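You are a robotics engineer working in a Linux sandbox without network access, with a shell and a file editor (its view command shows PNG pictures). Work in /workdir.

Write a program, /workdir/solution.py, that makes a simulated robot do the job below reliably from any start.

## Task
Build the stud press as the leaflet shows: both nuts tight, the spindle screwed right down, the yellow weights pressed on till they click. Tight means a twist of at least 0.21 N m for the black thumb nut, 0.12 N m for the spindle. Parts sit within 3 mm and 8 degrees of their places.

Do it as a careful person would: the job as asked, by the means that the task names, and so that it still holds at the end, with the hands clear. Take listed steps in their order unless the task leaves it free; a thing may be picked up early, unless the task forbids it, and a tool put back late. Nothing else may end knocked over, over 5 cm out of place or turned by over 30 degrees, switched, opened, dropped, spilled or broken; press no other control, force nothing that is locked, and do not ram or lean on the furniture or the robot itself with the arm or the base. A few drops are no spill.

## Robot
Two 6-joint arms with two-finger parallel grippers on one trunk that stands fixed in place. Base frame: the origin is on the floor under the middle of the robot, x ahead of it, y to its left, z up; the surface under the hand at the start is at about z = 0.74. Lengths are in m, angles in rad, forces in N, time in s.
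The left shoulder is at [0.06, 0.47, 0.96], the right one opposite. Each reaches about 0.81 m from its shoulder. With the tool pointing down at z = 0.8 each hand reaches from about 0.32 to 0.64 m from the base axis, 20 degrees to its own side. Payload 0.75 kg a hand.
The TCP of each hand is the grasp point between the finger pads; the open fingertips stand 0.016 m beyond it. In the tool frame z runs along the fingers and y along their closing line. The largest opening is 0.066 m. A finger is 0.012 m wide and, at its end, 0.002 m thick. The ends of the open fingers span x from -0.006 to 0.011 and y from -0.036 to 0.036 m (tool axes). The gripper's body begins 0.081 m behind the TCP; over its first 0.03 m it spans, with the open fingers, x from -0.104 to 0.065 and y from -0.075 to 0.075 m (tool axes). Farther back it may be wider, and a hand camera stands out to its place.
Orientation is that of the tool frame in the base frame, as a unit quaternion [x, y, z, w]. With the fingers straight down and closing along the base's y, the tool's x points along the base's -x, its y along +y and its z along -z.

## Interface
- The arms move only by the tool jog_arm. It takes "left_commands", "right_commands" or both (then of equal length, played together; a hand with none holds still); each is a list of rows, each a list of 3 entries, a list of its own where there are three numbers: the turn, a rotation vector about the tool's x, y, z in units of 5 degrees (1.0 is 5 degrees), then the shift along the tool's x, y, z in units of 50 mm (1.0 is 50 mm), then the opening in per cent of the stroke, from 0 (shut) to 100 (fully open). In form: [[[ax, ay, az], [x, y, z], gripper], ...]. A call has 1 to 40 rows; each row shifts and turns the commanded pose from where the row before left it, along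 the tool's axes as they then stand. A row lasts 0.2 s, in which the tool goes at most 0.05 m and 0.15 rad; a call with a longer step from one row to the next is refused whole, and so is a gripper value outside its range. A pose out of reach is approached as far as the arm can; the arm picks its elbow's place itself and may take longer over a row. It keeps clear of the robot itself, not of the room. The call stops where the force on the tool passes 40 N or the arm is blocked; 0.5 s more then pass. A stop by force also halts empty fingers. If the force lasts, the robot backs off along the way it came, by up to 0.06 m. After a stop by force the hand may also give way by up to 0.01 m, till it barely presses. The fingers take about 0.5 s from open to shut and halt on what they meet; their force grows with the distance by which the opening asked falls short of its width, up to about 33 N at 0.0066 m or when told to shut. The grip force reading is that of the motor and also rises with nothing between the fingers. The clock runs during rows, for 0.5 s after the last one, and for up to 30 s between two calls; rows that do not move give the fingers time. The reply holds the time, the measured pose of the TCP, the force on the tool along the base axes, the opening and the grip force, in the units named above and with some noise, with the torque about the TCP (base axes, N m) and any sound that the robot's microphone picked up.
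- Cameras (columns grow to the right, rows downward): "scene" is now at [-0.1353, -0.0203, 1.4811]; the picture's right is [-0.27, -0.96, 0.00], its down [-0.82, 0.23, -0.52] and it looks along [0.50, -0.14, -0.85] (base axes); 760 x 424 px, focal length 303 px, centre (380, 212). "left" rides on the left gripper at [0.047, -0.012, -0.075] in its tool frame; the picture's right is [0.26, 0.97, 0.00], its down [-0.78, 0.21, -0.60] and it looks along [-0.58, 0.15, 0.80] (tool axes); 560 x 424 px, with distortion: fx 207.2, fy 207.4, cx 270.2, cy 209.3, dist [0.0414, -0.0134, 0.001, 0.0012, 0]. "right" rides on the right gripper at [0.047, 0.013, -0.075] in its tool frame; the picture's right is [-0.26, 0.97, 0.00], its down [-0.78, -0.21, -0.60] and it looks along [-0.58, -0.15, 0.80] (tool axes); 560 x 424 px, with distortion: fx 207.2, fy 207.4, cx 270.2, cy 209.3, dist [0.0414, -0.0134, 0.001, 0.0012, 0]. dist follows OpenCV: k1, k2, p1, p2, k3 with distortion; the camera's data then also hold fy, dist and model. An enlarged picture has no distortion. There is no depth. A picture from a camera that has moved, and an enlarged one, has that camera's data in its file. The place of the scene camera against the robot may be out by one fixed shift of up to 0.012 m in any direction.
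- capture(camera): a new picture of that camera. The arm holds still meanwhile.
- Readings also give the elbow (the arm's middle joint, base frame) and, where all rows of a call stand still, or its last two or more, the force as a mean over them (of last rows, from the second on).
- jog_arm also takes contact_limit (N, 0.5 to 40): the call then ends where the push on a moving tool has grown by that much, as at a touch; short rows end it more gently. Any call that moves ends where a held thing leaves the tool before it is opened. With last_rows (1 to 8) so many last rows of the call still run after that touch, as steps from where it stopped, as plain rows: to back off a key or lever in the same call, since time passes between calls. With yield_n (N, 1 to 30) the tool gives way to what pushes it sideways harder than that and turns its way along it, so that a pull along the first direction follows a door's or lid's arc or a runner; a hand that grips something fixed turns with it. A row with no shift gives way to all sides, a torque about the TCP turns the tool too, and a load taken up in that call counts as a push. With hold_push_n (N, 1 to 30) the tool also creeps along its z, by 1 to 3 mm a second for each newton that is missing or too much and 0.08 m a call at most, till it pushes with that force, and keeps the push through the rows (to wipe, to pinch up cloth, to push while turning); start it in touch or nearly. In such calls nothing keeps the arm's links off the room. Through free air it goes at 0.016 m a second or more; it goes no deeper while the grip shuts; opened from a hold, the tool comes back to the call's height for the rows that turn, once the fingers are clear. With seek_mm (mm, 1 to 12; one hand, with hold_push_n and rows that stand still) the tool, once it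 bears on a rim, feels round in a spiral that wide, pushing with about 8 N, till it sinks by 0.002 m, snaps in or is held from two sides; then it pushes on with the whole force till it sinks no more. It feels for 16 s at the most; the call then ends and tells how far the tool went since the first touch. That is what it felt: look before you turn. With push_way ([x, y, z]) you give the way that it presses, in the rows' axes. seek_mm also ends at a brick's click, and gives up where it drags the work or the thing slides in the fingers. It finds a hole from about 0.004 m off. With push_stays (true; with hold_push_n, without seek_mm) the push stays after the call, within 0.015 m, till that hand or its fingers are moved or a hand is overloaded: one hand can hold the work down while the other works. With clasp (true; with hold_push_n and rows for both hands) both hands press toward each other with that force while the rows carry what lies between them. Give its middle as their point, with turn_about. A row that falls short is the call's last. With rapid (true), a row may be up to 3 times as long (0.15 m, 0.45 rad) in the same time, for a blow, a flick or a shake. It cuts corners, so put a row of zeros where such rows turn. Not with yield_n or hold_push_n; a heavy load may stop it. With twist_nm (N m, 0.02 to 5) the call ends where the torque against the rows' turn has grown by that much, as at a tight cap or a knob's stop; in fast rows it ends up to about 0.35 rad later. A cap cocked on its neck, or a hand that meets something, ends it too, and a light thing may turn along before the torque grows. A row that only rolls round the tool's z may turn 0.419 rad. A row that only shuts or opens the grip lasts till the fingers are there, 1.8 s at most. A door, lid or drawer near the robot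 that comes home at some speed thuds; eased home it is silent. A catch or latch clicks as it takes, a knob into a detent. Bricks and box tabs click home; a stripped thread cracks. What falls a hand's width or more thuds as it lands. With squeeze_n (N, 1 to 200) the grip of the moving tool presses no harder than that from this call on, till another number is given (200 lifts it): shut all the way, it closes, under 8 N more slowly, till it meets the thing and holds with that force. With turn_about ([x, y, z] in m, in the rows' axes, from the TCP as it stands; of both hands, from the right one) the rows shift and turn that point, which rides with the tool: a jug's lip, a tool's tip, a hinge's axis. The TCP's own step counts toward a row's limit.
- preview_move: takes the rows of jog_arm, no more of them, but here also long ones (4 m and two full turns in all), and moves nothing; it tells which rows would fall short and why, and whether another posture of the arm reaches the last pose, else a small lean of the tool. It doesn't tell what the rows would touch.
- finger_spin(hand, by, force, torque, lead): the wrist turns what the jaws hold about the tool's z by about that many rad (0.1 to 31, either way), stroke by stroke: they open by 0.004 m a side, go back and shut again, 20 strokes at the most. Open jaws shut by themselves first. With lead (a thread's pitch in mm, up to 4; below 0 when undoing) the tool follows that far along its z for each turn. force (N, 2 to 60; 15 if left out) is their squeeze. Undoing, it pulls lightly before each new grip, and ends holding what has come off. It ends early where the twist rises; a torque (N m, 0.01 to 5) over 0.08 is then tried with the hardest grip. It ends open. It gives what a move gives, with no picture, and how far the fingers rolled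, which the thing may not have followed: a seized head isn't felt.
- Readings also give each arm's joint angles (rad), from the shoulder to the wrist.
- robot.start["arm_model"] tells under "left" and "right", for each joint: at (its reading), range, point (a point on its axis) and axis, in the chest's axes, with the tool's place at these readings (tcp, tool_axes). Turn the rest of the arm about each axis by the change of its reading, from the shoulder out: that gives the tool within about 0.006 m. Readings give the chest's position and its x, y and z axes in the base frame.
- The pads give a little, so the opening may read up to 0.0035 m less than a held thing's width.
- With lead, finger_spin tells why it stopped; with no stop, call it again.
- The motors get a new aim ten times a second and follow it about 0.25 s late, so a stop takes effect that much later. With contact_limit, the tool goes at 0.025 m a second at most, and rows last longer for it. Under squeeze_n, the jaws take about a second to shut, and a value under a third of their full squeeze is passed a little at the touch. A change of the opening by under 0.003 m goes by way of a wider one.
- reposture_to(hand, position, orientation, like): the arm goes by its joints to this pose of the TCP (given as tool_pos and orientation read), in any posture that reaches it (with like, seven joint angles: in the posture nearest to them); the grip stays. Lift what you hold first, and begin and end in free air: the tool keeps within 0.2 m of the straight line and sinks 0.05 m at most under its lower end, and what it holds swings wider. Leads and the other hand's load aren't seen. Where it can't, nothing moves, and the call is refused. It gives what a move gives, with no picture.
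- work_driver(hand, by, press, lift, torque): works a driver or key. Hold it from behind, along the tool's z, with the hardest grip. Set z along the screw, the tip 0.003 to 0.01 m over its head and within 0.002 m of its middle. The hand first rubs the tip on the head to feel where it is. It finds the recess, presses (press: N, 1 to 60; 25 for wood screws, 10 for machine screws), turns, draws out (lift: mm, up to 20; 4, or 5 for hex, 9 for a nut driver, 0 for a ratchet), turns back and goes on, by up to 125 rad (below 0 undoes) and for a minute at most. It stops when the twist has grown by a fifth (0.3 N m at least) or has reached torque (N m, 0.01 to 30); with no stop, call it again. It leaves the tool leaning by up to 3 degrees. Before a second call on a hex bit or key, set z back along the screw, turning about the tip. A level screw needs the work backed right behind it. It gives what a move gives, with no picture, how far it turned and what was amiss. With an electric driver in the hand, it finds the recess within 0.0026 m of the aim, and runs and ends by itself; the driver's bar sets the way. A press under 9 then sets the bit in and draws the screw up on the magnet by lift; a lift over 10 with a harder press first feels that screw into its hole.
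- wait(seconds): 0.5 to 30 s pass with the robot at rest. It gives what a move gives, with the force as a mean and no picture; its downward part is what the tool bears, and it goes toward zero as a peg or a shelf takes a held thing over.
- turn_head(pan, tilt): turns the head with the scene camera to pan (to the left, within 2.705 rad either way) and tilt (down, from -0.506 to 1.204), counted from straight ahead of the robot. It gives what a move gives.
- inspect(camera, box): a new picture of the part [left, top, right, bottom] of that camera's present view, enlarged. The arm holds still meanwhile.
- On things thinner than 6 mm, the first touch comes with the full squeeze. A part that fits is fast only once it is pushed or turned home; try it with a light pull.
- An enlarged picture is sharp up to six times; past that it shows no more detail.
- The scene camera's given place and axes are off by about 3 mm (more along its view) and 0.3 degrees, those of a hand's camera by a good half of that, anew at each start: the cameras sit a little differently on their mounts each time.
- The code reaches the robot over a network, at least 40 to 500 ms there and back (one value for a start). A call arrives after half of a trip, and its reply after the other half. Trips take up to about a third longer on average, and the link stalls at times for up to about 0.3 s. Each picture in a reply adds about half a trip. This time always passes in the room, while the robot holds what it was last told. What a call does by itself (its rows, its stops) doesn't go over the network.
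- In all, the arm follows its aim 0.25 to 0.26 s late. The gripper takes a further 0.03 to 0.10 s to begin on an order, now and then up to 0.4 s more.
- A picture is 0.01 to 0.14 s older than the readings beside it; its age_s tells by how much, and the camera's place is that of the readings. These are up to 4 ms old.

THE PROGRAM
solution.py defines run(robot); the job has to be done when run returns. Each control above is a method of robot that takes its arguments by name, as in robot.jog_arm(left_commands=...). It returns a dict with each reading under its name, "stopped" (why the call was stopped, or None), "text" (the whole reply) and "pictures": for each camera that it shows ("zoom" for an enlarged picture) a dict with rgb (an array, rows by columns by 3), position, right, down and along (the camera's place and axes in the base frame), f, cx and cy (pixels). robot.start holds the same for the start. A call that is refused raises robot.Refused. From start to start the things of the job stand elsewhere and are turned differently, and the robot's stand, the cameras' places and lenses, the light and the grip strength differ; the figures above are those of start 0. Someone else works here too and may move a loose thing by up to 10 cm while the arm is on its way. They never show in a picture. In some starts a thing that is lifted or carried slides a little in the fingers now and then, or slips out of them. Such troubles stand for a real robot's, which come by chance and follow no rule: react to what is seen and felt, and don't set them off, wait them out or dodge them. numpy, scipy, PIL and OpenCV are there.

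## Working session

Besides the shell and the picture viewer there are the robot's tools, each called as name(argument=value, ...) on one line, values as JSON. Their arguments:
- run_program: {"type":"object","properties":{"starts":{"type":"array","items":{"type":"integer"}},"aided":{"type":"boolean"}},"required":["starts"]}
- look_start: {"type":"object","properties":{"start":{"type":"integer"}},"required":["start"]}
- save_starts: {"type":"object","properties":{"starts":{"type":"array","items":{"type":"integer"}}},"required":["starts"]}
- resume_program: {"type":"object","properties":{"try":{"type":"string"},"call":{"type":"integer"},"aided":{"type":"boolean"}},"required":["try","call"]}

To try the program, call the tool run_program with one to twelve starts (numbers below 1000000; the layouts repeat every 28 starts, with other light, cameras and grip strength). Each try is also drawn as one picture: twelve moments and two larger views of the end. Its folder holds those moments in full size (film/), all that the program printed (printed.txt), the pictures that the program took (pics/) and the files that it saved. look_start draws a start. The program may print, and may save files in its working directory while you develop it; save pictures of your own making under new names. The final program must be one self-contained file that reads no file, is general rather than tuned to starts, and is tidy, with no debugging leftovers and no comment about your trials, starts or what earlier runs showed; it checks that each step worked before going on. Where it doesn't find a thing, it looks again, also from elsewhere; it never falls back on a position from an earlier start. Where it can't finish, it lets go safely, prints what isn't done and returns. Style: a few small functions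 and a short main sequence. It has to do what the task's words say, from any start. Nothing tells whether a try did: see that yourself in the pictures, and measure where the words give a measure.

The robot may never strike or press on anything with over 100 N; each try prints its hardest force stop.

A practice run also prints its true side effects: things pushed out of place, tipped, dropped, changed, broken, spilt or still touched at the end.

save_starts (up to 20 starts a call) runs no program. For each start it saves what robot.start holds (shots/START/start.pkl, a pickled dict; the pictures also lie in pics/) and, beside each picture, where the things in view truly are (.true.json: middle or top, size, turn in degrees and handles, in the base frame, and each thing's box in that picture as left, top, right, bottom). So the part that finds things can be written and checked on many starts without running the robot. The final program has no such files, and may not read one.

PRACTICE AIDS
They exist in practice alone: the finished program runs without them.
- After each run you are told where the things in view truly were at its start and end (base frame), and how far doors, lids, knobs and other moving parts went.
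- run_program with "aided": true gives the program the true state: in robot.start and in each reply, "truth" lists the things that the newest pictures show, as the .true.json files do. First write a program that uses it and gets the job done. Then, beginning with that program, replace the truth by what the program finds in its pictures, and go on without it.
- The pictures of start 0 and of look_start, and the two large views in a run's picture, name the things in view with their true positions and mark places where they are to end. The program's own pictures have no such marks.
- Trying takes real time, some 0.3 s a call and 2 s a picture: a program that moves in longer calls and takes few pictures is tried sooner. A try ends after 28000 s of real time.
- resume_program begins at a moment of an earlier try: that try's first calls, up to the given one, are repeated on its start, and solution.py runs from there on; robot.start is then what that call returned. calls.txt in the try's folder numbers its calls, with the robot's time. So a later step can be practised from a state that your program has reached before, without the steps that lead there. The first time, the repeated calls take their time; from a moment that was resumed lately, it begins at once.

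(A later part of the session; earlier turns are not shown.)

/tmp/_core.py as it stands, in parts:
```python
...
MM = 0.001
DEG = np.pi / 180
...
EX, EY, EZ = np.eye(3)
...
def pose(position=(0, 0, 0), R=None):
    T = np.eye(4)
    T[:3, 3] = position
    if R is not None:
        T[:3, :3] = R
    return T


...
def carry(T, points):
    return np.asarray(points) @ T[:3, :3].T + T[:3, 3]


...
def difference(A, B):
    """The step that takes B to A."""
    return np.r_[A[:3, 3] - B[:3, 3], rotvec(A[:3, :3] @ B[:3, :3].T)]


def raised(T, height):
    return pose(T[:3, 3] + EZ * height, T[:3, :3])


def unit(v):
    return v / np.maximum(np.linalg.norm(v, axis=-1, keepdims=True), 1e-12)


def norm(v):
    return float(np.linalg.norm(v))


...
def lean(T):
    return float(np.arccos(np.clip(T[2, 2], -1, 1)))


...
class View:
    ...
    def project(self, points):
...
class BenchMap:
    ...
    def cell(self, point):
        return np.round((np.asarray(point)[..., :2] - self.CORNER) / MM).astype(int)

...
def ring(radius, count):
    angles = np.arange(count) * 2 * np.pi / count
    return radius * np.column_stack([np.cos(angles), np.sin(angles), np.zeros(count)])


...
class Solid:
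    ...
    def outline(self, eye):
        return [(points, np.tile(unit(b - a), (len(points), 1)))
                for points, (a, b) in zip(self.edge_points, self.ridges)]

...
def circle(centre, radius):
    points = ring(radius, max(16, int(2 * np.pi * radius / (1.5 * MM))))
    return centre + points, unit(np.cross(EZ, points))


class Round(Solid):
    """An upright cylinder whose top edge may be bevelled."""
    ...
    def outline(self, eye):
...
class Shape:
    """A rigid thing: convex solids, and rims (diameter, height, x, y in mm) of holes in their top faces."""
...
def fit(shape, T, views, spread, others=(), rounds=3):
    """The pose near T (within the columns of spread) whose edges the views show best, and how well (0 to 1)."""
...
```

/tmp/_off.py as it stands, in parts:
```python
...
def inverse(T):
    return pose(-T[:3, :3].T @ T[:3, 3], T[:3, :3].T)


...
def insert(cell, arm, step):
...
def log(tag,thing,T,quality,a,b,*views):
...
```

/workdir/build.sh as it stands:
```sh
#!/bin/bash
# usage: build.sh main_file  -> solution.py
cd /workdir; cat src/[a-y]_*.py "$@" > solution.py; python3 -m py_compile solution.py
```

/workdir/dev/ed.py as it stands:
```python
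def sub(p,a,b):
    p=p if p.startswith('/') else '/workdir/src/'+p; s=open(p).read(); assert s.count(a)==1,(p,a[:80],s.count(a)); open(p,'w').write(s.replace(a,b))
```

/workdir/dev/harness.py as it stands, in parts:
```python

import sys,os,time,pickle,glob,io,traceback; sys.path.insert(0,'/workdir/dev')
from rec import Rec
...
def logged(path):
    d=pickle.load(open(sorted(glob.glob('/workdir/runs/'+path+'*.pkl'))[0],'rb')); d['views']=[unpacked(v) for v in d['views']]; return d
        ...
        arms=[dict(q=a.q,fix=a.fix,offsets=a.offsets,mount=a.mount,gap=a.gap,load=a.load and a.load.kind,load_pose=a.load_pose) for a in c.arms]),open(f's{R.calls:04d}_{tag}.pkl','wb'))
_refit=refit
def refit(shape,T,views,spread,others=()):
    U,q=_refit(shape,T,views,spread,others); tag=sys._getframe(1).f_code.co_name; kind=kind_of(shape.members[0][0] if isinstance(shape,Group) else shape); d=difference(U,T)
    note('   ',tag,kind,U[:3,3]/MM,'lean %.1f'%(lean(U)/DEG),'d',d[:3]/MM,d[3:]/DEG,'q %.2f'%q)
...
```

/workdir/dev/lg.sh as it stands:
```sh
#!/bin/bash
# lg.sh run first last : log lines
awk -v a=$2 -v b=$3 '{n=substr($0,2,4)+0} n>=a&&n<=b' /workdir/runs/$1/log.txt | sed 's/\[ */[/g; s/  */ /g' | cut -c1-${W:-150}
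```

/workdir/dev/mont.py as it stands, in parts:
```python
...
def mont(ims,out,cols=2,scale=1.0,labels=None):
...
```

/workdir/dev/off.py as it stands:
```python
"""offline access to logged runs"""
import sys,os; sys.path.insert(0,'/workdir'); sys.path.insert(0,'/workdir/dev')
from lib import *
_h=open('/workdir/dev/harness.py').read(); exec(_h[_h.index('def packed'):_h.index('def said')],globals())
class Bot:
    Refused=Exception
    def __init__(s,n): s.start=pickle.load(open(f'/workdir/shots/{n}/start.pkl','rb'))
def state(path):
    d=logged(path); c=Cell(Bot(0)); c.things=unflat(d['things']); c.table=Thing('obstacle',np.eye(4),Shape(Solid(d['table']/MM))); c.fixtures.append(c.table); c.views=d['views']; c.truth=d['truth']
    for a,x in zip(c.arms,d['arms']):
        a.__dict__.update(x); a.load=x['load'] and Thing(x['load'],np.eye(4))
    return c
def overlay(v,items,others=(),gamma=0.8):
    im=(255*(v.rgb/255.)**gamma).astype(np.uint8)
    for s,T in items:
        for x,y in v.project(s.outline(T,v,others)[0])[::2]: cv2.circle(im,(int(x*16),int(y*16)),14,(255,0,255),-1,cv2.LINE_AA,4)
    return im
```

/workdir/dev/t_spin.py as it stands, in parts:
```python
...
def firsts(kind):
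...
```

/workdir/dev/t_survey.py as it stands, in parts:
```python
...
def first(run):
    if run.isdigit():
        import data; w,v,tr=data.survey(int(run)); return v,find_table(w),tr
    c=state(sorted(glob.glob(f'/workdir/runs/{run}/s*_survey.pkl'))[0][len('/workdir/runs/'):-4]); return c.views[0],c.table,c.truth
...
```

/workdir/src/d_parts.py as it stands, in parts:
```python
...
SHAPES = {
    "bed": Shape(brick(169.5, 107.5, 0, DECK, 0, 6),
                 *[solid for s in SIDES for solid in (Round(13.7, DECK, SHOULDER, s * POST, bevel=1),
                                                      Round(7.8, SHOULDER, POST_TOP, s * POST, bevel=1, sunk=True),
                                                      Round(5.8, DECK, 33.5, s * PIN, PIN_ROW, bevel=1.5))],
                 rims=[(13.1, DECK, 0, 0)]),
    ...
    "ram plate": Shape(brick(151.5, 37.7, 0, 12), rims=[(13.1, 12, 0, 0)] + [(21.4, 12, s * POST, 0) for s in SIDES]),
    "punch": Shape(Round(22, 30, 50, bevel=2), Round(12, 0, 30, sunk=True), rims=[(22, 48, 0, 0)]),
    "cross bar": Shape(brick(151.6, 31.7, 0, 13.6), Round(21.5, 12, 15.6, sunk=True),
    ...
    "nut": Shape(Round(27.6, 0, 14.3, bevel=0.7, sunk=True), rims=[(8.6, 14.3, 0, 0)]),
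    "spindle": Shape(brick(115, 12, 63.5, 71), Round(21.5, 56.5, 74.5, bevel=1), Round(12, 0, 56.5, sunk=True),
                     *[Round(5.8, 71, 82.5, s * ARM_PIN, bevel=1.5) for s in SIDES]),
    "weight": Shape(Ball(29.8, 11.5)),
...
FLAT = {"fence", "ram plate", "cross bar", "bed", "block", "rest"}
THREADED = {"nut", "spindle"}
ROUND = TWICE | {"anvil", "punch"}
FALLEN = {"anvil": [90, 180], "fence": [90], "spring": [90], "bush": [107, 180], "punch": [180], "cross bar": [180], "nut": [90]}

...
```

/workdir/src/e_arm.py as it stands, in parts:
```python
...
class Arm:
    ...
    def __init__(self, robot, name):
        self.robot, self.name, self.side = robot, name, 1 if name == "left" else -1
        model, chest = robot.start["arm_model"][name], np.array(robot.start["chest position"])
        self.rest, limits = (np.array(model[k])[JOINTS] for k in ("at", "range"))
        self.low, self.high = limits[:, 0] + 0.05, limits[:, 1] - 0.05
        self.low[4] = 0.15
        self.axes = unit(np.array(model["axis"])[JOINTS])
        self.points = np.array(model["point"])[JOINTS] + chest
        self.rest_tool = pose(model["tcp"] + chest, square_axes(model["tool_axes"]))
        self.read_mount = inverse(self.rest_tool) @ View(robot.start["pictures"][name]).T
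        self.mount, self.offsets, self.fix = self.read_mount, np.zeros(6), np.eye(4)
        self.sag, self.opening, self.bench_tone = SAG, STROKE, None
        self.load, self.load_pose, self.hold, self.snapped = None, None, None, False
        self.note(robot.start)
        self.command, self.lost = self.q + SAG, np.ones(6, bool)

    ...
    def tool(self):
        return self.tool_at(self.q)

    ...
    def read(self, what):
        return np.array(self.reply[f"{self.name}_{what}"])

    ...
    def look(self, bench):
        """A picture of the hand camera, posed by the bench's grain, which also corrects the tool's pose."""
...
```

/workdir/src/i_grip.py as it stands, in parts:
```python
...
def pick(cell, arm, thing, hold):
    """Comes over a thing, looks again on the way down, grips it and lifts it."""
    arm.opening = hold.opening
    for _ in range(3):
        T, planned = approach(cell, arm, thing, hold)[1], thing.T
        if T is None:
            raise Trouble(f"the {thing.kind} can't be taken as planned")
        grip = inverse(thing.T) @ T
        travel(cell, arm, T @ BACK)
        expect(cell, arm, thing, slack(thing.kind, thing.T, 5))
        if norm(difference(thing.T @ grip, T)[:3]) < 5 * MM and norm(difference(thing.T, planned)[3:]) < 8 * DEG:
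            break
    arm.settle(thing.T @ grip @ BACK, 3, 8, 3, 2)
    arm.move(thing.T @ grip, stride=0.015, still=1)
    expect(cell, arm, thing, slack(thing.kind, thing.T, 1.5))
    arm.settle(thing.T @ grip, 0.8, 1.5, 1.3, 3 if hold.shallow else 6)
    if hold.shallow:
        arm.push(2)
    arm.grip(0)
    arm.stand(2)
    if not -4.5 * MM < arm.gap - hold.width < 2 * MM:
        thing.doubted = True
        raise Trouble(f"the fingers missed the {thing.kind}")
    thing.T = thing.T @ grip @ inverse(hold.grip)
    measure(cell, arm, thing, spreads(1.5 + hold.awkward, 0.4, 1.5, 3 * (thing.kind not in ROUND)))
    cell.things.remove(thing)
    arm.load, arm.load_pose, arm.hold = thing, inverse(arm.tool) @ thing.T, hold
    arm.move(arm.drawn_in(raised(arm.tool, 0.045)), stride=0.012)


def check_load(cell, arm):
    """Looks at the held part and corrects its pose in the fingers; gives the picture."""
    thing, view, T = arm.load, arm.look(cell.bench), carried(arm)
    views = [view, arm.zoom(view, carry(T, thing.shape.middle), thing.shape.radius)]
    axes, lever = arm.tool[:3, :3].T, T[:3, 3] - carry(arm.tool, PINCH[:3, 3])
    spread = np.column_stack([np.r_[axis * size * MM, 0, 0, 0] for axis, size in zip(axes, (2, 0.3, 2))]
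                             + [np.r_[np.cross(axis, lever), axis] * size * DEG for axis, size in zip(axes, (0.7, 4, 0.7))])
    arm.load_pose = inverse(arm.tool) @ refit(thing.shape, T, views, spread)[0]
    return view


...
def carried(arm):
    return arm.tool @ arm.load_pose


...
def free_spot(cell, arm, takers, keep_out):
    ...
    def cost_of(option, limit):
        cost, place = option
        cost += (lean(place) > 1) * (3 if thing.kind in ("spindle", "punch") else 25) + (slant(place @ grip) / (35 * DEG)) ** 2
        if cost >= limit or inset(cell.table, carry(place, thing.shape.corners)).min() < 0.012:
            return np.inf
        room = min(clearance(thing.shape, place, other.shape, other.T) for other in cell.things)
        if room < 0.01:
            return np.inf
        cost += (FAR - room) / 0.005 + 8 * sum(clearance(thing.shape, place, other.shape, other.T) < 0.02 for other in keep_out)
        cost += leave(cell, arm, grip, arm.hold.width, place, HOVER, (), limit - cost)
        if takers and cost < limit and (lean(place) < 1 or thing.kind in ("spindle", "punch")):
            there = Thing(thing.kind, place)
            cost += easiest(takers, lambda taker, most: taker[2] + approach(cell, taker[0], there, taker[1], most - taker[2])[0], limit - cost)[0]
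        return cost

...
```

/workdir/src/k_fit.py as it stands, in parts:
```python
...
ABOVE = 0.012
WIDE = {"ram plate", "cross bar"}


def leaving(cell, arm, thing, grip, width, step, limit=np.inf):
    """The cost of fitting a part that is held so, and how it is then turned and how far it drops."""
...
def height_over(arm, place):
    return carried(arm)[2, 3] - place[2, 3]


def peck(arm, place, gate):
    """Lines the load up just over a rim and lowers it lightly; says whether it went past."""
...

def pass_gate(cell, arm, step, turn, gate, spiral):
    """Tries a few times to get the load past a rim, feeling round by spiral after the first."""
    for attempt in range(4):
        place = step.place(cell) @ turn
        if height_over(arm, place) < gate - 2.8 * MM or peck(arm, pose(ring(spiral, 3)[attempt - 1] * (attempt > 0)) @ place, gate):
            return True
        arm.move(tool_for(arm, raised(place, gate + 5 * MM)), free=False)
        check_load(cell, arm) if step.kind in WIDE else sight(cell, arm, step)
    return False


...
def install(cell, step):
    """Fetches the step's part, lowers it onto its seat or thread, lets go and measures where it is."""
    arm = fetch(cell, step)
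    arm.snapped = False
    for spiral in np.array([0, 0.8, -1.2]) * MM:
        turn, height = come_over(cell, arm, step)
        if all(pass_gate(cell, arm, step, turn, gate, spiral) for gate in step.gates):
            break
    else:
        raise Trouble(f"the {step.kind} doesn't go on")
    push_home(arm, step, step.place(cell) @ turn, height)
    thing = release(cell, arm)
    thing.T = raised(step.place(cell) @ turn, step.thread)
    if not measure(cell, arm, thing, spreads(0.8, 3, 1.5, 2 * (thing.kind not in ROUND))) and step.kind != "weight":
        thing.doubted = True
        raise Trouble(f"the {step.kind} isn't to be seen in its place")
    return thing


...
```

View /workdir/pics/m.png

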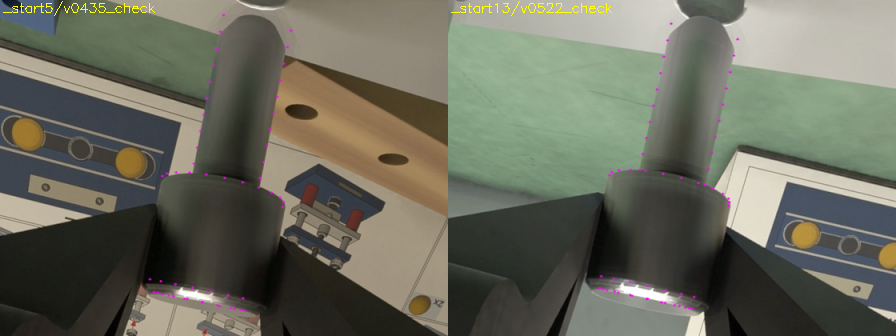

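```bash
cd /workdir && cat > dev/t_punch.py <<'E'
from t_spin import *
ims=[]
for p,h in firsts('punch'):
    d=logged(p)
    if lean(d['T0'])>0.3 or '52' not in h and '45' not in h: continue
    if len(ims)>=8: continue
    v=d['views'][1]; T=d['T0']
    S=Shape(Round(22, 30, 50, bevel=2), Round(12, 5, 30, sunk=True), Round(6,0,5))
    c=v.project(carry(T,EZ*0.008)); k=3;w=60
    x0,y0=max(0,int(c[0]-w)),max(0,int(c[1]-w))
    im=cv2.resize(v.rgb[y0:y0+2*w,x0:x0+2*w],None,fx=k,fy=k,interpolation=cv2.INTER_CUBIC)
    for x,y in v.project(S.outline(T,v)[0]): cv2.circle(im,(int((x-x0+.5)*k),int((y-y0+.5)*k)),2,(255,0,255),-1)
    cv2.putText(im,p[:16],(3,12),0,0.45,(255,255,0),1); ims.append(cv2.resize(im,(280,280)))
mont(ims,'pics/m.png',4)
E
./py dev/t_punch.py 2>&1 | tail -3
```

```text
(no output)
```

View /workdir/pics/m.png

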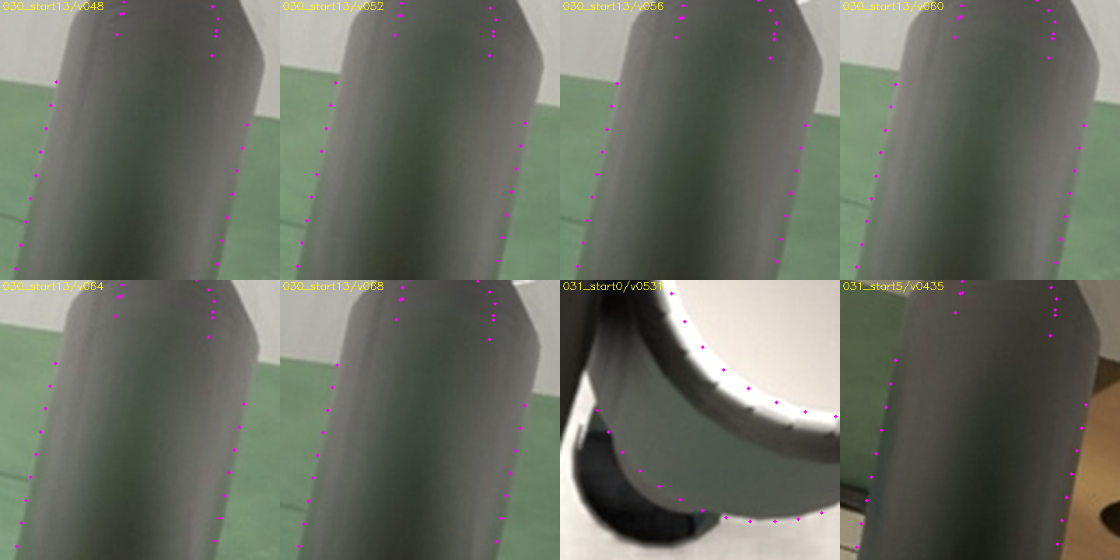

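```bash
cd /workdir && python3 - <<'E'
import sys; sys.path.insert(0,'/workdir/dev')
from ed import sub
sub('d_parts.py','Round(12, 0, 30, sunk=True), rims','Round(12, 3, 30, sunk=True), Round(7, 0, 3), rims')
sub('d_parts.py','''Round(12, 0, 56.5, sunk=True),
''','''Round(11.2, 1.5, 56.5, sunk=True), Round(9, 0, 3),
''')
E
./build.sh dev/harness.py; cat > dev/t_anchor.py <<'E'
from off import *
import re
np.set_printoptions(precision=1,suppress=True,linewidth=190)
for run in sys.argv[1:]:
    A=None
    for l in open(f'/workdir/runs/{run}/log.txt'):
        if '> pick' in l: A=None; hold=l.split()[-1]
        if 'check_load' in l and ' d [' in l:
            p=run+'/v%04d_check'%int(l[1:5]); d=logged(p); V=d['views'][0].T; s=d['spread']
            if A is None: A=inverse(V)@d['T0']
            T=V@A; S=SHAPES[d['kind']]; y=unit(s[:3,1]); down=EZ-y*y[2]
            sp=np.column_stack([s*[0.35,1,0.35,1,0.5,1],np.r_[down*1.8*MM,0,0,0]])
            N,qn=fit(S,T,d['views'],sp); F,qf=fit(S,T,d['views'],3.5*sp)
            F2,qf2=fit(S,F,d['views'],sp)
            U=F2 if qn<0.55 and qf2>qn+0.08 else N
            e=difference(U,d['T']); m=difference(U,T)
            if norm(e[:3])>1*MM or norm(e[3:])>3*DEG or U is F2: print(p[:18],d['kind'],hold,'vs old',e[:3]/MM,e[3:]/DEG,'moved',m[:3]/MM,'qn %.2f qf %.2f %.2f'%(qn,qf,qf2),'old',l.split()[-1],'FAR' if U is F2 else '')
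            if norm(m[:3])>2.5*MM or norm(m[3:])>3*DEG: A=inverse(V)@U
E
(./py dev/t_anchor.py 032_start3 032_start4 032_start6 032_start8 031_start12 031_start0 > /tmp/a1.txt 2>&1 &  ./py dev/t_anchor.py 032_start10 032_start13 031_start5 031_start2 030_start4 030_start9 > /tmp/a2.txt 2>&1; wait); cat /tmp/a1.txt /tmp/a2.txt | sed 's/\[ */[/g; s/  */ /g' | cut -c1-170
```

```text
032_start3/v0336_c spring hold-30~0w26 vs old [0. -0. -0.] [-0.1 -0. 0. ] moved [0.4 -1.2 -3. ] qn 0.40 qf 0.63 0.63 old 0.62 FAR
032_start3/v0405_c bush hold-15~0w20 vs old [0.4 0.2 0.1] [1.7 -2.9 0. ] moved [0.2 -0.3 -0.4] qn 0.51 qf 0.51 0.51 old 0.51 
032_start3/v0622_c washer hold15~0w22 vs old [-0.2 0.1 -1. ] [1.9 0.9 -0.1] moved [-0.2 -0. -1.5] qn 0.50 qf 0.52 0.50 old 0.51 
032_start3/v0982_c spindle hold-52~0w12 vs old [0.1 1.4 -0. ] [0.2 0.1 -0. ] moved [0.2 0.4 0.2] qn 0.59 qf 0.60 0.60 old 0.58 
032_start6/v0099_c spindle hold-52~0w12 vs old [-3. -1.4 4.8] [-2.5 2.4 -0.4] moved [0.6 0.1 -0.5] qn 0.47 qf 0.42 0.42 old 0.48 
032_start6/v0102_c spindle hold-52~0w12 vs old [0.7 -0.1 4.2] [-3.9 -0. 0.7] moved [-0. 0.5 -1.7] qn 0.47 qf 0.45 0.45 old 0.55 
032_start6/v0336_c fence hold-52~7w18 vs old [-1.7 0.8 6. ] [6.7 -4.2 2.6] moved [-2.1 -0. 0.6] qn 0.48 qf 0.57 0.58 old 0.68 FAR
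032_start6/v0339_c fence hold-52~7w18 vs old [0.2 0.1 0.6] [0.1 -0.1 0.3] moved [-2.4 4.5 2.4] qn 0.44 qf 0.74 0.74 old 0.72 FAR
031_start12/v0501_ cross bar hold0~0w32 vs old [0.5 -0.6 -1. ] [-0.5 -0.2 -0.3] moved [-0.2 0.3 0.6] qn 0.69 qf 0.67 0.70 old 0.66 
031_start0/v0952_c spindle hold0~3w8 vs old [-0.2 0.3 -1.1] [1.6 1. 0.1] moved [0.2 -0.1 -0.9] qn 0.35 qf 0.38 0.40 old 0.38 
031_start0/v1000_c spindle hold52~0w12 vs old [1.1 0.3 0. ] [0.2 -1. -0.1] moved [0.1 0.1 0. ] qn 0.44 qf 0.44 0.44 old 0.44 
031_start0/v1009_c spindle hold52~0w12 vs old [1. 0.2 0. ] [0.2 -0.9 -0.1] moved [0.1 0.1 0. ] qn 0.45 qf 0.44 0.44 old 0.44 
032_start13/v0442_ punch hold-52~0w22 vs old [-1.6 0. 0.1] [0.1 1.3 0.1] moved [0.3 0.1 -0.1] qn 0.45 qf 0.44 0.44 old 0.49 
032_start13/v0534_ washer hold15~0w22 vs old [-0.1 0.4 0.1] [5.1 2.1 -0.1] moved [-0. -0.1 -0.3] qn 0.61 qf 0.60 0.60 old 0.61 
032_start13/v0542_ washer hold15~0w22 vs old [-0. 0.4 0.4] [4.5 2.1 -0.1] moved [0. -0.1 0. ] qn 0.62 qf 0.62 0.62 old 0.62 
032_start13/v0558_ washer hold15~0w22 vs old [0.1 0.3 0.8] [4.6 1.9 -0. ] moved [0.1 -0.1 0.4] qn 0.65 qf 0.66 0.66 old 0.63 
032_start13/v0920_ spindle hold-7~0w22 vs old [0.1 -1. -0.5] [-0.7 -0.1 0.2] moved [0.2 -0.3 -0.7] qn 0.48 qf 0.46 0.46 old 0.43 
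031_start5/v0435_c punch hold-52~0w22 vs old [1. 0.1 0.9] [0.2 -3.9 -0.1] moved [-2.3 -0.3 0.2] qn 0.48 qf 0.49 0.49 old 0.49 
031_start5/v0440_c punch hold-52~0w22 vs old [-1.6 -1.6 -0.2] [-1.3 1. -0.2] moved [2.1 1.3 -0.3] qn 0.58 qf 0.59 0.59 old 0.54 
031_start5/v0539_c washer hold15~0w22 vs old [-0.2 0.2 -0.6] [4. 2.3 0. ] moved [0.2 -0.1 1.1] qn 0.54 qf 0.52 0.50 old 0.53 
031_start2/v0983_c spindle hold-90~0w12 vs old [2.9 -2. -5.4] [-2.3 -0.9 -0.7] moved [2.8 -2. -5.3] qn 0.37 qf 0.43 0.46 old 0.41 FAR
031_start2/v0986_c spindle hold-90~0w12 vs old [1.9 1.3 -5.2] [-0.2 -3.1 -0.5] moved [-1.1 -0.1 0.4] qn 0.39 qf 0.40 0.41 old 0.33 
031_start2/v1012_c spindle hold-52~0w12 vs old [0.3 -0.7 0. ] [-0.4 -0.3 -0. ] moved [1.7 -0.6 0.4] qn 0.50 qf 0.58 0.59 old 0.58 FAR
030_start4/v0401_c bush hold-30~0w20 vs old [-0.6 0.1 0.9] [0. -1.5 -0. ] moved [0.1 -0. 0. ] qn 0.49 qf 0.49 0.49 old 0.48 
030_start4/v0421_c bush hold-30~0w20 vs old [-0.7 0.1 1. ] [0. -1.6 -0. ] moved [-0. -0. 0.1] qn 0.48 qf 0.49 0.49 old 0.49 
030_start4/v0435_c bush hold-30~0w20 vs old [-1. 0.2 1.2] [0. -1.7 -0. ] moved [-0.1 -0. 0.1] qn 0.49 qf 0.49 0.49 old 0.49 
030_start4/v0448_c bush hold-30~0w20 vs old [-0.9 0.2 1.2] [0.2 -2.1 -0. ] moved [-0.1 0. 0.2] qn 0.49 qf 0.49 0.49 old 0.49 
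030_start4/v0467_c bush hold-30~0w20 vs old [-0.6 0.2 0.9] [0.7 -1.7 -0. ] moved [0.1 -0. 0. ] qn 0.48 qf 0.48 0.48 old 0.47 
030_start4/v0485_c bush hold-30~0w20 vs old [-0.6 0.3 1. ] [0.8 -2. -0. ] moved [-0.1 0. 0.2] qn 0.49 qf 0.49 0.49 old 0.48 
030_start9/v0905_c spindle hold90~0w12 vs old [-0.1 0.3 -8.3] [7.4 0. -0.1] moved [-0.1 -0. -0.4] qn 0.59 qf 0.60 0.59 old 0.59 
030_start9/v0930_c spindle hold-52~0w12 vs old [-5.9 -0.1 -0.2] [-0.5 0.8 0.4] moved [0.7 0.1 0.4] qn 0.52 qf 0.50 0.50 old 0.68 
030_start9/v0939_c spindle hold-52~0w12 vs old [-6.4 -0.1 -0.1] [-0.6 1.1 0.5] moved [0.5 0.1 0.3] qn 0.50 qf 0.50 0.50 old 0.67 
030_start9/v0951_c spindle hold-52~0w12 vs old [-6.2 1.4 -0. ] [0.8 0.1 0.7] moved [0.8 1.6 0.3] qn 0.50 qf 0.61 0.61 old 0.67 FAR
030_start9/v0959_c spindle hold-52~0w12 vs old [-6.2 1.4 -0. ] [0.8 0.1 0.7] moved [0.8 1.6 0.3] qn 0.50 qf 0.61 0.61 old 0.67 FAR
030_start9/v0969_c spindle hold-52~0w12 vs old [-6.2 1.3 -0.1] [0.7 1.1 0.9] moved [0.8 1.6 0.3] qn 0.50 qf 0.52 0.59 old 0.67 FAR
030_start9/v0973_c spindle hold-52~0w12 vs old [-6.5 -0.1 -0.1] [-0.5 1.1 0.5] moved [0.6 0.1 0.3] qn 0.47 qf 0.50 0.51 old 0.68 
030_start9/v0989_c spindle hold-52~0w12 vs old [-6.3 1.4 -0. ] [0.8 0.1 0.7] moved [0.8 1.7 0.3] qn 0.48 qf 0.61 0.61 old 0.67 FAR
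030_start9/v0999_c spindle hold-52~0w12 vs old [-6.6 -0.1 -0.1] [-0.6 1.2 0.5] moved [0.6 0.2 0.3] qn 0.46 qf 0.48 0.48 old 0.67 
030_start9/v1008_c spindle hold-52~0w12 vs old [-6.7 0. -0.1] [-0.5 1.3 0.5] moved [0.5 0.2 0.3] qn 0.48 qf 0.47 0.48 old 0.67 
030_start9/v1023_c spindle hold-52~0w12 vs old [-6.3 1.4 -0. ] [0.7 0.3 0.8] moved [0.9 1.7 0.3] qn 0.45 qf 0.58 0.60 old 0.67 FAR
030_start9/v1027_c spindle hold-52~0w12 vs old [-3.7 0.5 0. ] [0.1 -0.1 0.8] moved [3.6 0.7 0.4] qn 0.45 qf 0.59 0.62 old 0.67 FAR
030_start9/v1038_c spindle hold-52~0w12 vs old [-3.7 0.5 0. ] [0.1 -0.1 0.8] moved [-0. 0. 0.] qn 0.61 qf 0.62 0.62 old 0.68 
030_start9/v1048_c spindle hold-52~0w12 vs old [-3.6 0.3 0. ] [-0. -0.1 0.8] moved [-0. -0.1 0. ] qn 0.61 qf 0.61 0.61 old 0.67 
030_start9/v1059_c spindle hold-52~0w12 vs old [-3.6 0.4 0. ] [-0. -0.1 0.8] moved [-0. -0.1 0. ] qn 0.61 qf 0.61 0.61 old 0.67 
030_start9/v1070_c spindle hold-52~0w12 vs old [-3.7 0.5 0. ] [-0. -0.1 0.8] moved [-0. 0. 0.] qn 0.61 qf 0.61 0.61 old 0.67 
030_start9/v1074_c spindle hold-52~0w12 vs old [-3.7 0.5 0. ] [-0. -0.1 0.8] moved [-0. 0. 0.] qn 0.60 qf 0.61 0.61 old 0.68 
030_start9/v1077_c spindle hold-52~0w12 vs old [-0.1 -0.7 3.9] [0.8 0.5 -0.2] moved [-0.3 0. 1.2] qn 0.52 qf 0.43 0.44 old 0.56 
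030_start9/v1110_c spindle hold-52~0w12 vs old [-8.5 2.3 -1.2] [1.8 4.5 -0.1] moved [-1.2 0.2 -0.5] qn 0.48 qf 0.51 0.51 old 0.64 
030_start9/v1114_c spindle hold-52~0w12 vs old [-8.5 2.5 -0.4] [1.4 3.4 -0.1] moved [-1.1 0.2 0.1] qn 0.46 qf 0.49 0.49 old 0.62 
030_start9/v1118_c spindle hold-52~0w12 vs old [-8.7 2.5 -0.9] [2. 4.6 -0.1] moved [-1.3 0.3 -0.4] qn 0.48 qf 0.50 0.50 old 0.62 
030_start9/v1121_c spindle hold-52~0w12 vs old [-0.7 -0.3 7.2] [1.5 2.7 -0.4] moved [-0.1 -0.1 0.3] qn 0.46 qf 0.43 0.43 old 0.61 
```

```bash
cd /workdir && cat > dev/t_spin2.py <<'E'
from t_spin import *
for kind in ('spindle','punch'):
  for p,h in firsts(kind):
    d=logged(p)
    if lean(d['T0'])>0.3 or p[-5:]!='check' or (kind=='punch' and '030_start13/v0' in p and '482' not in p): continue
    T=d['T0']; s=d['spread']; line=p[:17].ljust(17)+h[4:].ljust(9); S=SHAPES[kind]; y=unit(s[:3,1]); down=EZ-y*y[2]
    sp=np.column_stack([s*[0.3,1,0.3,1,0.3,1],np.r_[down*3.5*MM,0,0,0]])
    for dz in (0,3,6):
        U,q=fit(S,raised(T,dz*MM),d['views'],sp); e=difference(U,T)
        line+=' |%5.1f%5.1f%5.1f %.2f'%(*(e[:3]/MM),q)
    print(line)
E
./py dev/t_spin2.py 2>&1 | tail -50
```

```text
030_start6/v1240_-52~0w12  | -0.0  0.2 -0.1 0.35 |  0.1  0.1 -0.1 0.35 | -0.1  0.1 -0.0 0.36
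030_start6/v1303_-52~0w12  |  0.2 -0.2 -0.7 0.37 |  0.2 -0.2 -0.7 0.37 |  0.2 -0.2 -0.6 0.37
030_start8/v0925_-52~0w12  |  0.2 -0.0 -0.2 0.37 |  0.2 -0.0 -0.3 0.37 |  0.1 -0.1 -0.2 0.37
030_start9/v0930_-52~0w12  |  0.3  0.2  0.3 0.48 |  0.4  0.2  0.3 0.48 |  0.4  0.2  0.3 0.48
030_start9/v1110_-52~0w12  | -0.5 -0.0 -0.7 0.46 |  0.6 -0.4  0.4 0.54 | -0.1 -0.1  6.3 0.25
031_start0/v0985_52~0w12   | -0.0  0.1  0.0 0.44 | -0.0  0.1  0.0 0.44 | -0.0  0.1 -0.0 0.44
031_start2/v1012_-52~0w12  |  0.8 -0.2 -0.4 0.50 |  0.2 -0.2  0.4 0.60 |  0.2 -0.2  0.4 0.60
031_start5/v0894_0~0w22    | -0.2 -1.1 -1.0 0.47 | -0.4  0.3  0.3 0.45 | -0.2 -1.0 -0.9 0.47
031_start7/v0983_-52~0w12  | -0.2 -0.1  0.3 0.42 | -0.0 -0.0  0.2 0.41 | -0.1 -0.1  0.2 0.42
032_start1/v0953_-52~0w12  |  0.2  0.2  0.3 0.42 |  0.2  0.2  0.2 0.39 |  0.3  0.3  0.2 0.40
032_start1/v1126_-52~0w12  |  0.1  0.0  0.5 0.53 |  0.1  0.0  0.5 0.53 |  0.1  0.0  0.5 0.53
032_start1/v1291_-52~0w12  |  0.2 -0.0 -0.4 0.43 |  0.2 -0.0 -0.4 0.43 | -0.1 -0.1  0.1 0.34
032_start1/v1465_-52~0w12  | -0.4 -0.2 -0.6 0.43 | -0.3 -0.2 -0.5 0.43 | -0.4 -0.2 -0.5 0.43
032_start1/v1638_-52~0w12  | -0.0 -0.1 -0.0 0.33 | -0.2 -0.1  0.3 0.37 |  0.0 -0.1 -0.0 0.33
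032_start10/v144945~0w12   |  0.9  0.6  0.4 0.50 |  0.6  0.8  0.6 0.48 |  0.7  0.8  0.6 0.48
032_start12/v0909-52~0w12  |  0.1 -0.0 -0.1 0.46 |  0.1 -0.0 -0.1 0.42 |  0.1 -0.1 -0.1 0.43
032_start12/v1095-52~0w12  | -0.3 -0.2  0.1 0.42 | -0.2 -0.2 -0.0 0.42 |  0.3 -0.0 -0.3 0.45
032_start12/v1280-52~0w12  |  0.0 -0.1  0.3 0.45 |  0.3 -0.1  0.3 0.45 | -0.1 -0.0  0.2 0.46
032_start12/v1463-52~0w12  | -0.1 -0.2 -0.4 0.44 | -0.5 -0.4  0.3 0.45 |  0.1 -0.2  0.4 0.45
032_start12/v1636-52~0w12  |  0.6  0.1  0.4 0.58 |  0.6  0.1  0.4 0.58 |  0.6  0.1  0.4 0.58
032_start13/v0920-7~0w22   |  0.2 -0.4 -0.8 0.48 | -0.1  0.3 -0.2 0.45 | -0.1  0.4 -0.1 0.45
032_start3/v0982_-52~0w12  |  0.2  0.3  0.2 0.58 |  0.2  0.3  0.2 0.59 |  0.2  0.3  0.2 0.58
032_start8/v0959_-52~0w12  | -0.6 -0.3  0.4 0.41 | -0.3 -0.0  0.7 0.41 | -0.3  0.1  0.8 0.43
030_start1/v0089_0~0w22    | -0.0 -0.1  0.0 0.49 | -0.1 -0.1  0.1 0.49 | -0.1 -0.1  0.1 0.49
030_start11/v05540~0w22    | -0.2  0.2 -0.5 0.40 | -0.2  0.1 -0.2 0.40 |  0.0  0.1 -0.1 0.41
030_start13/v0482-52~0w22  | -0.1  0.2 -0.0 0.43 |  0.0  0.2 -0.0 0.44 | -0.1  0.2 -0.0 0.43
030_start4/v0575_-38~0w22  | -0.4  0.1 -0.2 0.45 | -0.4  0.1 -0.2 0.45 | -0.4  0.1 -0.2 0.45
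030_start6/v0799_0~0w22    |  0.4 -0.1 -1.8 0.47 |  0.1 -0.0 -0.2 0.44 |  0.0 -0.0 -0.1 0.43
030_start6/v0843_0~0w22    |  0.8 -0.7 -1.4 0.58 |  0.8 -0.7 -1.3 0.58 |  0.8 -0.7 -1.3 0.57
030_start8/v0448_0~0w22    |  1.2 -0.3 -0.9 0.54 |  1.2 -0.3 -0.9 0.54 |  1.2 -0.3 -0.9 0.54
030_start9/v0490_0~0w22    |  0.7 -0.2 -3.9 0.57 |  0.7 -0.2 -3.9 0.57 |  0.7 -0.2 -3.8 0.56
031_start0/v0531_45~0w22   | -0.3 -0.3 -0.7 0.42 | -0.2 -0.3 -0.6 0.42 | -1.3 -0.9  0.5 0.40
031_start1/v0088_0~0w22    |  0.2 -0.0  0.1 0.49 |  0.2 -0.0  0.1 0.49 |  0.1 -0.0  0.2 0.50
031_start1/v0555_7~0w22    |  0.0 -0.1 -0.3 0.48 |  0.0 -0.2 -0.3 0.48 |  0.0 -0.2 -0.2 0.48
031_start10/v04880~0w22    |  0.0  0.1 -0.2 0.48 |  0.0  0.1 -0.1 0.48 |  0.0  0.1 -0.1 0.48
031_start12/v04457~0w22    |  0.1 -0.1  0.2 0.44 | -0.6 -0.1 -1.1 0.41 |  0.1 -0.0  0.3 0.43
031_start2/v0578_-7~0w22   |  0.0  0.0  0.0 0.52 |  0.1 -0.0 -0.0 0.54 |  0.1 -0.0 -0.0 0.54
031_start3/v0533_0~0w22    |  0.1  0.0 -0.1 0.48 |  0.1 -0.0 -0.0 0.48 |  0.0 -0.0  0.1 0.48
031_start3/v0601_0~0w22    |  0.2  0.1 -0.3 0.46 |  0.2  0.1 -0.3 0.46 |  0.2  0.1 -0.3 0.46
031_start5/v0435_-52~0w22  | -2.2 -0.3  0.1 0.48 | -2.2 -0.3  0.1 0.48 | -2.2 -0.3  0.1 0.48
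031_start7/v0513_0~0w22    |  0.2  0.0 -0.3 0.45 |  0.1  0.0 -0.3 0.45 |  0.1  0.0 -0.2 0.45
032_start1/v0089_0~0w22    |  0.2  0.0 -0.1 0.49 |  0.2  0.0 -0.0 0.49 |  0.2  0.0  0.0 0.49
032_start1/v0516_0~0w22    |  0.7  0.0 -0.2 0.46 |  0.6 -0.0 -0.3 0.46 |  0.5 -0.0 -0.3 0.46
032_start10/v09790~0w22    | -0.2  0.1  0.0 0.48 | -0.2  0.1  0.1 0.48 | -0.2  0.1  0.1 0.48
032_start12/v03930~0w22    |  0.1  0.0 -0.0 0.49 |  0.1 -0.0  0.0 0.49 |  0.0 -0.0  0.1 0.49
032_start13/v0442-52~0w22  |  0.3  0.1 -0.1 0.45 |  0.3  0.1 -0.1 0.45 |  0.3  0.1 -0.1 0.45
032_start3/v0067_0~0w22    |  0.1  0.0  0.1 0.44 |  0.2  0.0  0.2 0.45 |  0.2  0.0  0.3 0.45
032_start3/v0535_0~0w22    | -0.0  0.1 -0.1 0.41 | -0.0  0.1 -0.0 0.41 | -0.0  0.2  0.0 0.41
032_start4/v0583_-38~0w22  | -0.5  0.1 -0.4 0.45 | -0.5  0.1 -0.3 0.45 | -0.5  0.1 -0.3 0.44
032_start8/v0486_0~0w22    |  0.2  0.0 -0.4 0.44 |  0.2  0.0 -0.5 0.44 |  0.3  0.0 -0.3 0.44
```

```bash
cd /workdir && python3 - <<'E'
import glob,re,collections
D=collections.defaultdict(list)
for f in sorted(glob.glob('/workdir/runs/03[12]_*/log.txt')):
    n=0;kind=None
    for l in open(f):
        if '> pick' in l:
            if n: D[(kind,g)].append(f'x{n}')
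            kind=re.search(r'pick . (.*?)@',l)[1]; n=0
        if ' peck ' in l:
            g=l.split('peck')[1].split()[0]; n+=1
            if 'True' in l: D[(kind,g)].append(n); n=0
for k,v in D.items(): print(k,' '.join(map(str,v)))
E
```

```text
('anvil', '11.0') 1 1 2 2 3 5 1 1 1 1 1 1 4 1 1 2
('fence', '12.0') 1 1 1 1 2 1 1 1 2 5 1 1 1 1 2
('spring', '132.5') 1 1 1 1 1 1 1 1 1 1 1 1 1 1 1 5 1 1 1 1 1 1 1 1 1 1 1 1 1 1 1
('spring', '99.5') 2 2 3 1 1 1 1 1 2 4 1 1 1 1 1 1 1 1 3 1 1 1 1 x1 1 1 1 1 1 3
('bush', '87.5') 1 1 1 1 1 1 1 1 1 1 1 1 1 1 1 1 1 1 1 1 1 1 1 1 1 1 1 1 1 1
('bush', '54.5') 1 1 1 1 1 1 1 1 1 1 1 1 1 1 2 1 1 1 1 1 1 1 1 1 1 1 1 2 1 1
('ram plate', '83.0') 1 1 1 3 1 1 1 1 1 1 1 1 1 1 1
('ram plate', '50.0') 1 1 1 1 1 1 1 1 1 1 1 1 1 1 1
('ram plate', '12.5') 1 1 1 1 1 1 1 1 1 1 1 1 2 1 1
('punch', '30.0') 1 1 1 1 1 1 1 1 1 1 1 1 1 1 1
('cross bar', '33.0') 1 1 1 3 1 1 1 1 1 1 1 1 5 1 1 1 1
('washer', '19.0') 1 1 1 1 1 1 1 1 1 1 1 1 1 1 1 1 1 1 1 2 1 1 1 2 1 1
('nut', '14.5') 1 1 1 1 1 1 1 1 2 3 1 1 1 3 1 1 1 1 1 1 1 1 1 1
('spindle', '32.0') 3 1 1 1 x12 x12 x12 x12 2 x12 x12 x12 x12 1 1 1 1
('weight', '11.5') 1 2 1 1 1 8 1 1 1 1 2 1 1 1 1 1 1 1
```

```bash
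cd /workdir && python3 - <<'E'
import sys; sys.path.insert(0,'/workdir/dev')
from ed import sub
sub('d_parts.py','THREADED = {"nut", "spindle"}\n','THREADED = {"nut", "spindle"}\nSLENDER = {"punch", "spindle"}\n')
sub('i_grip.py','''    """Looks at the held part and corrects its pose in the fingers; gives the picture."""
    thing, view, T = arm.load, arm.look(cell.bench), carried(arm)
''','''    """Looks at the held part and corrects its pose in the fingers; gives the picture.

    A picture tells little of how far off a slender part is: it is sought where it was gripped, and below.
    """
    thing, view, slender = arm.load, arm.look(cell.bench), arm.load.kind in SLENDER
    T = arm.tool @ (arm.gripped_pose if slender else arm.load_pose)
''')
sub('i_grip.py','''    arm.load_pose = inverse(arm.tool) @ refit(thing.shape, T, views, spread)[0]
''','''    if slender:
        spread = np.column_stack([spread * (0.3, 1, 0.3, 1, 0.3, 1), np.r_[(EZ - axes[1] * axes[1, 2]) * 3.5 * MM, 0, 0, 0]])
    arm.load_pose = inverse(arm.tool) @ (fit if slender else refit)(thing.shape, T, views, spread)[0]
''')
sub('i_grip.py','''    arm.load, arm.load_pose, arm.hold = thing, inverse(arm.tool) @ thing.T, hold
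''','''    arm.load, arm.hold = thing, hold
    arm.load_pose = arm.gripped_pose = inverse(arm.tool) @ thing.T
''')
sub('i_grip.py','''(3 if thing.kind in ("spindle", "punch") else 25)''','''(3 if thing.kind in SLENDER else 25)''')
sub('i_grip.py','''or thing.kind in ("spindle", "punch")):''','''or thing.kind in SLENDER):''')
sub('e_arm.py','''        self.load, self.load_pose, self.hold, self.snapped = None, None, None, False
''','''        self.load = self.hold = self.load_pose = self.gripped_pose = None
        self.snapped = False
''')
sub('k_fit.py','''def pass_gate(cell, arm, step, turn, gate, spiral):
    """Tries a few times to get the load past a rim, feeling round by spiral after the first."""
    for attempt in range(4):
        place = step.place(cell) @ turn
        if height_over(arm, place) < gate - 2.8 * MM or peck(arm, pose(ring(spiral, 3)[attempt - 1] * (attempt > 0)) @ place, gate):
''','''def pass_gate(cell, arm, step, turn, gate, offsets):
    """Tries to get the load past a rim, aiming off by each of the offsets in turn."""
    for along, across in offsets:
        place, closing = step.place(cell) @ turn, arm.tool[:3, 1] * (MM, MM, 0)
        if height_over(arm, place) < gate - 2.8 * MM or peck(arm, pose(along * np.cross(closing, EZ) + across * closing) @ place, gate):
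''')
sub('k_fit.py','''    for spiral in np.array([0, 0.8, -1.2]) * MM:
''','''    for offsets in OFFSETS:
''')
sub('k_fit.py','''gate, spiral) for gate''','''gate, offsets) for gate''')
sub('k_fit.py','''WIDE = {"ram plate", "cross bar"}
''','''WIDE = {"ram plate", "cross bar"}
OFFSETS = [  # where a hole is felt for, in mm along and across the finger pads
    [(0, 0), (0, 0), (0.7, 0), (-0.7, 0)], [(0, 0.8), (0, -0.8), (1.6, 0), (-1.6, 0)], [(2.6, 0), (-2.6, 0), (0, 1.4), (0, -1.4)]]
''')
s=open('/workdir/dev/harness.py').read()
s=s.replace('''_refit=refit
def refit(shape,T,views,spread,others=()):
    U,q=_refit(shape,T,views,spread,others); tag=sys._getframe(1).f_code.co_name; kind=''','''_refit=refit; _fit=fit
def refit(shape,T,views,spread,others=()): return fitted(_refit(shape,T,views,spread,others),shape,T,views,spread,others)
def fit(shape,T,views,spread,others=(),rounds=3):
    r=_fit(shape,T,views,spread,others,rounds)
    return fitted(r,shape,T,views,spread,others) if sys._getframe(1).f_code.co_name=='check_load' else r
def fitted(r,shape,T,views,spread,others):
    U,q=r; tag=sys._getframe(2).f_code.co_name; kind=''')
open('/workdir/dev/harness.py','w').write(s)
E
grep -n "load_pose" dev/virt.py | head; dev/lg.sh 032_start4 1000 1075 | head -50
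```

```text
93:            S.line+=f' !!{step.kind}: {e}'; pickle.dump(([(t.kind,t.T,t.shape.corners if t.kind=='obstacle' else None,t.fitted and STEPS.index(t.fitted)) for t in cell.things],[(a.q,a.load and a.load.kind,a.load_pose) for a in cell.arms]),open(f'/tmp/fail{n}.pkl','wb'))
104:    for a,(q,k,P) in zip(cell.arms,ar): a.q,a.load,a.load_pose=q,k and Thing(k,np.eye(4)),P
[1006 1701] stroke 0.3 {} True rolled 0.26 grip 22 F [-0.7 -0.6 -0.2] T [80. -60. -100.] gap 26.6 stopped in row 7 (right hand): the torque grew by th
[1008 1701] align bed [328.4 -6.5 740.7] lean 0.3 d [0.1 -0.3 0.7] [-0.3 -0.2 0.1] q 0.53
[1008 1701] measure nut [316.9 -63.5 879.4] lean 0.0 d [-0. -0.2 -0.4] [0. 0. 0.] q 0.60
[1008 1701] height -0.1 yaw 50
[1008 1701] DONE step12:nut cpu 233 real 1880
[1008 1701] > do_step step13:spindle
[1008 1701] > shift [spindle@[527, 517, 744]/87] [[L hold-45~0w12 0.1098] [R hold-45~0w12 0.1395] [R hold-7~0w22 0.1569]]
[1008 1701] > pick L spindle@[527, 517, 744]/87 hold-82~0w12
[1012 1719] measure spindle [530.1 512.3 744.1] lean 90.1 d [3.1 -4.5 -0.1] [-1.1 3.4 6.3] q 0.26
[1012 1719] TROUBLE pick Trouble("the spindle isn't where it was")
[1012 1719] > clear_hands
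[1018 1732] > survey
[1024 1732] follow_bed bed [328.5 -6. 740. ] lean 0.0 d [0.1 0.5 0. ] [0. 0. -0.1] q 0.44
[1024 1732] find bed 0.15 (array([330.2, -5.9, 740. ]), 0)
[1024 1732] find spindle 0.19 (array([360.3, 519.9, 740.7]), 52)
[1024 1732] > look_round spindle [block@[521, 379, 740] rest@[452, -208, 740] weight@[581, -218, 740]] [[0.6 0.5 0.7]]
[1026 1756] find spindle hand 0.41 (array([523.5, 515.9, 748.5]), 90)
[1027 1756] find spindle hand 0.32 (array([527.6, 514.5, 748.5]), 90)
[1029 1784] find spindle hand 0.13 (array([546.5, 462.3, 739.6]), 5)
[1031 1792] find spindle hand 0.29 (array([688.8, 123.7, 746.6]), 73)
[1032 1792] find spindle hand 0.19 (array([732.1, 103.2, 751.7]), 74)
[1035 1828] find spindle hand 0.16 (array([711.3, -233.6, 744.7]), 67)
[1037 1836] find spindle hand 0.26 (array([278.6, -133.9, 739.6]), 3)
[1038 1836] find spindle hand 0.17 (array([264. , -128.7, 738.3]), 29)
[1041 1860] find spindle hand 0.13 (array([595.9, 571.2, 744.8]), 77)
[1043 1868] find spindle hand 0.18 (array([524.6, 441.5, 747.4]), 13)
[1046 1880] find spindle hand 0.00 (array([514.1, 438.3, 746. ]), 0)
[1048 1887] find spindle hand 0.05 (array([543.8, -444.6, 740.5]), 12)
[1051 1898] find spindle hand 0.42 (array([518.6, 503.1, 744.9]), 72)
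[1052 1898] find spindle hand 0.30 (array([526.3, 515. , 743.4]), 85)
[1054 1917] find spindle hand 0.00 (array([514.1, 438.3, 746. ]), 0)
[1057 1927] find spindle hand 0.07 (array([249.8, -580.7, 738.7]), 12)
[1059 1934] find spindle hand 0.00 (array([514.1, 438.3, 746. ]), 0)
[1059 1934] bed bed@[328, -7, 740] -103 lacks [] clutter 9
[1059 1934] > do_step step13:spindle
[1059 1934] > shift [spindle@[527, 517, 744]/87] [[L hold-45~0w12 0.109] [R hold-45~0w12 0.1397] [R hold-7~0w22 0.1569]]
[1059 1934] > pick L spindle@[527, 517, 744]/87 hold-82~0w12
[1063 1947] measure spindle [524. 518.7 743.7] lean 89.6 d [-3. 1.9 -0.5] [-4.6 -1.2 -1.2] q 0.23
[1063 1947] TROUBLE pick Trouble("the spindle isn't where it was")
[1063 1947] > clear_hands
[1069 1960] > survey
[1075 1960] follow_bed bed [328.5 -6. 740. ] lean 0.0 d [0.1 0.6 0. ] [0. 0. -0.1] q 0.45
[1075 1960] find bed 0.15 (array([330.2, -5.9, 740. ]), 0)
[1075 1960] find spindle 0.18 (array([377.3, 520.9, 739.6]), 52)
[1075 1960] > look_round spindle [block@[521, 379, 740] rest@[452, -208, 740] weight@[581, -218, 740]] [[0.6 0.5 0.7]]
```

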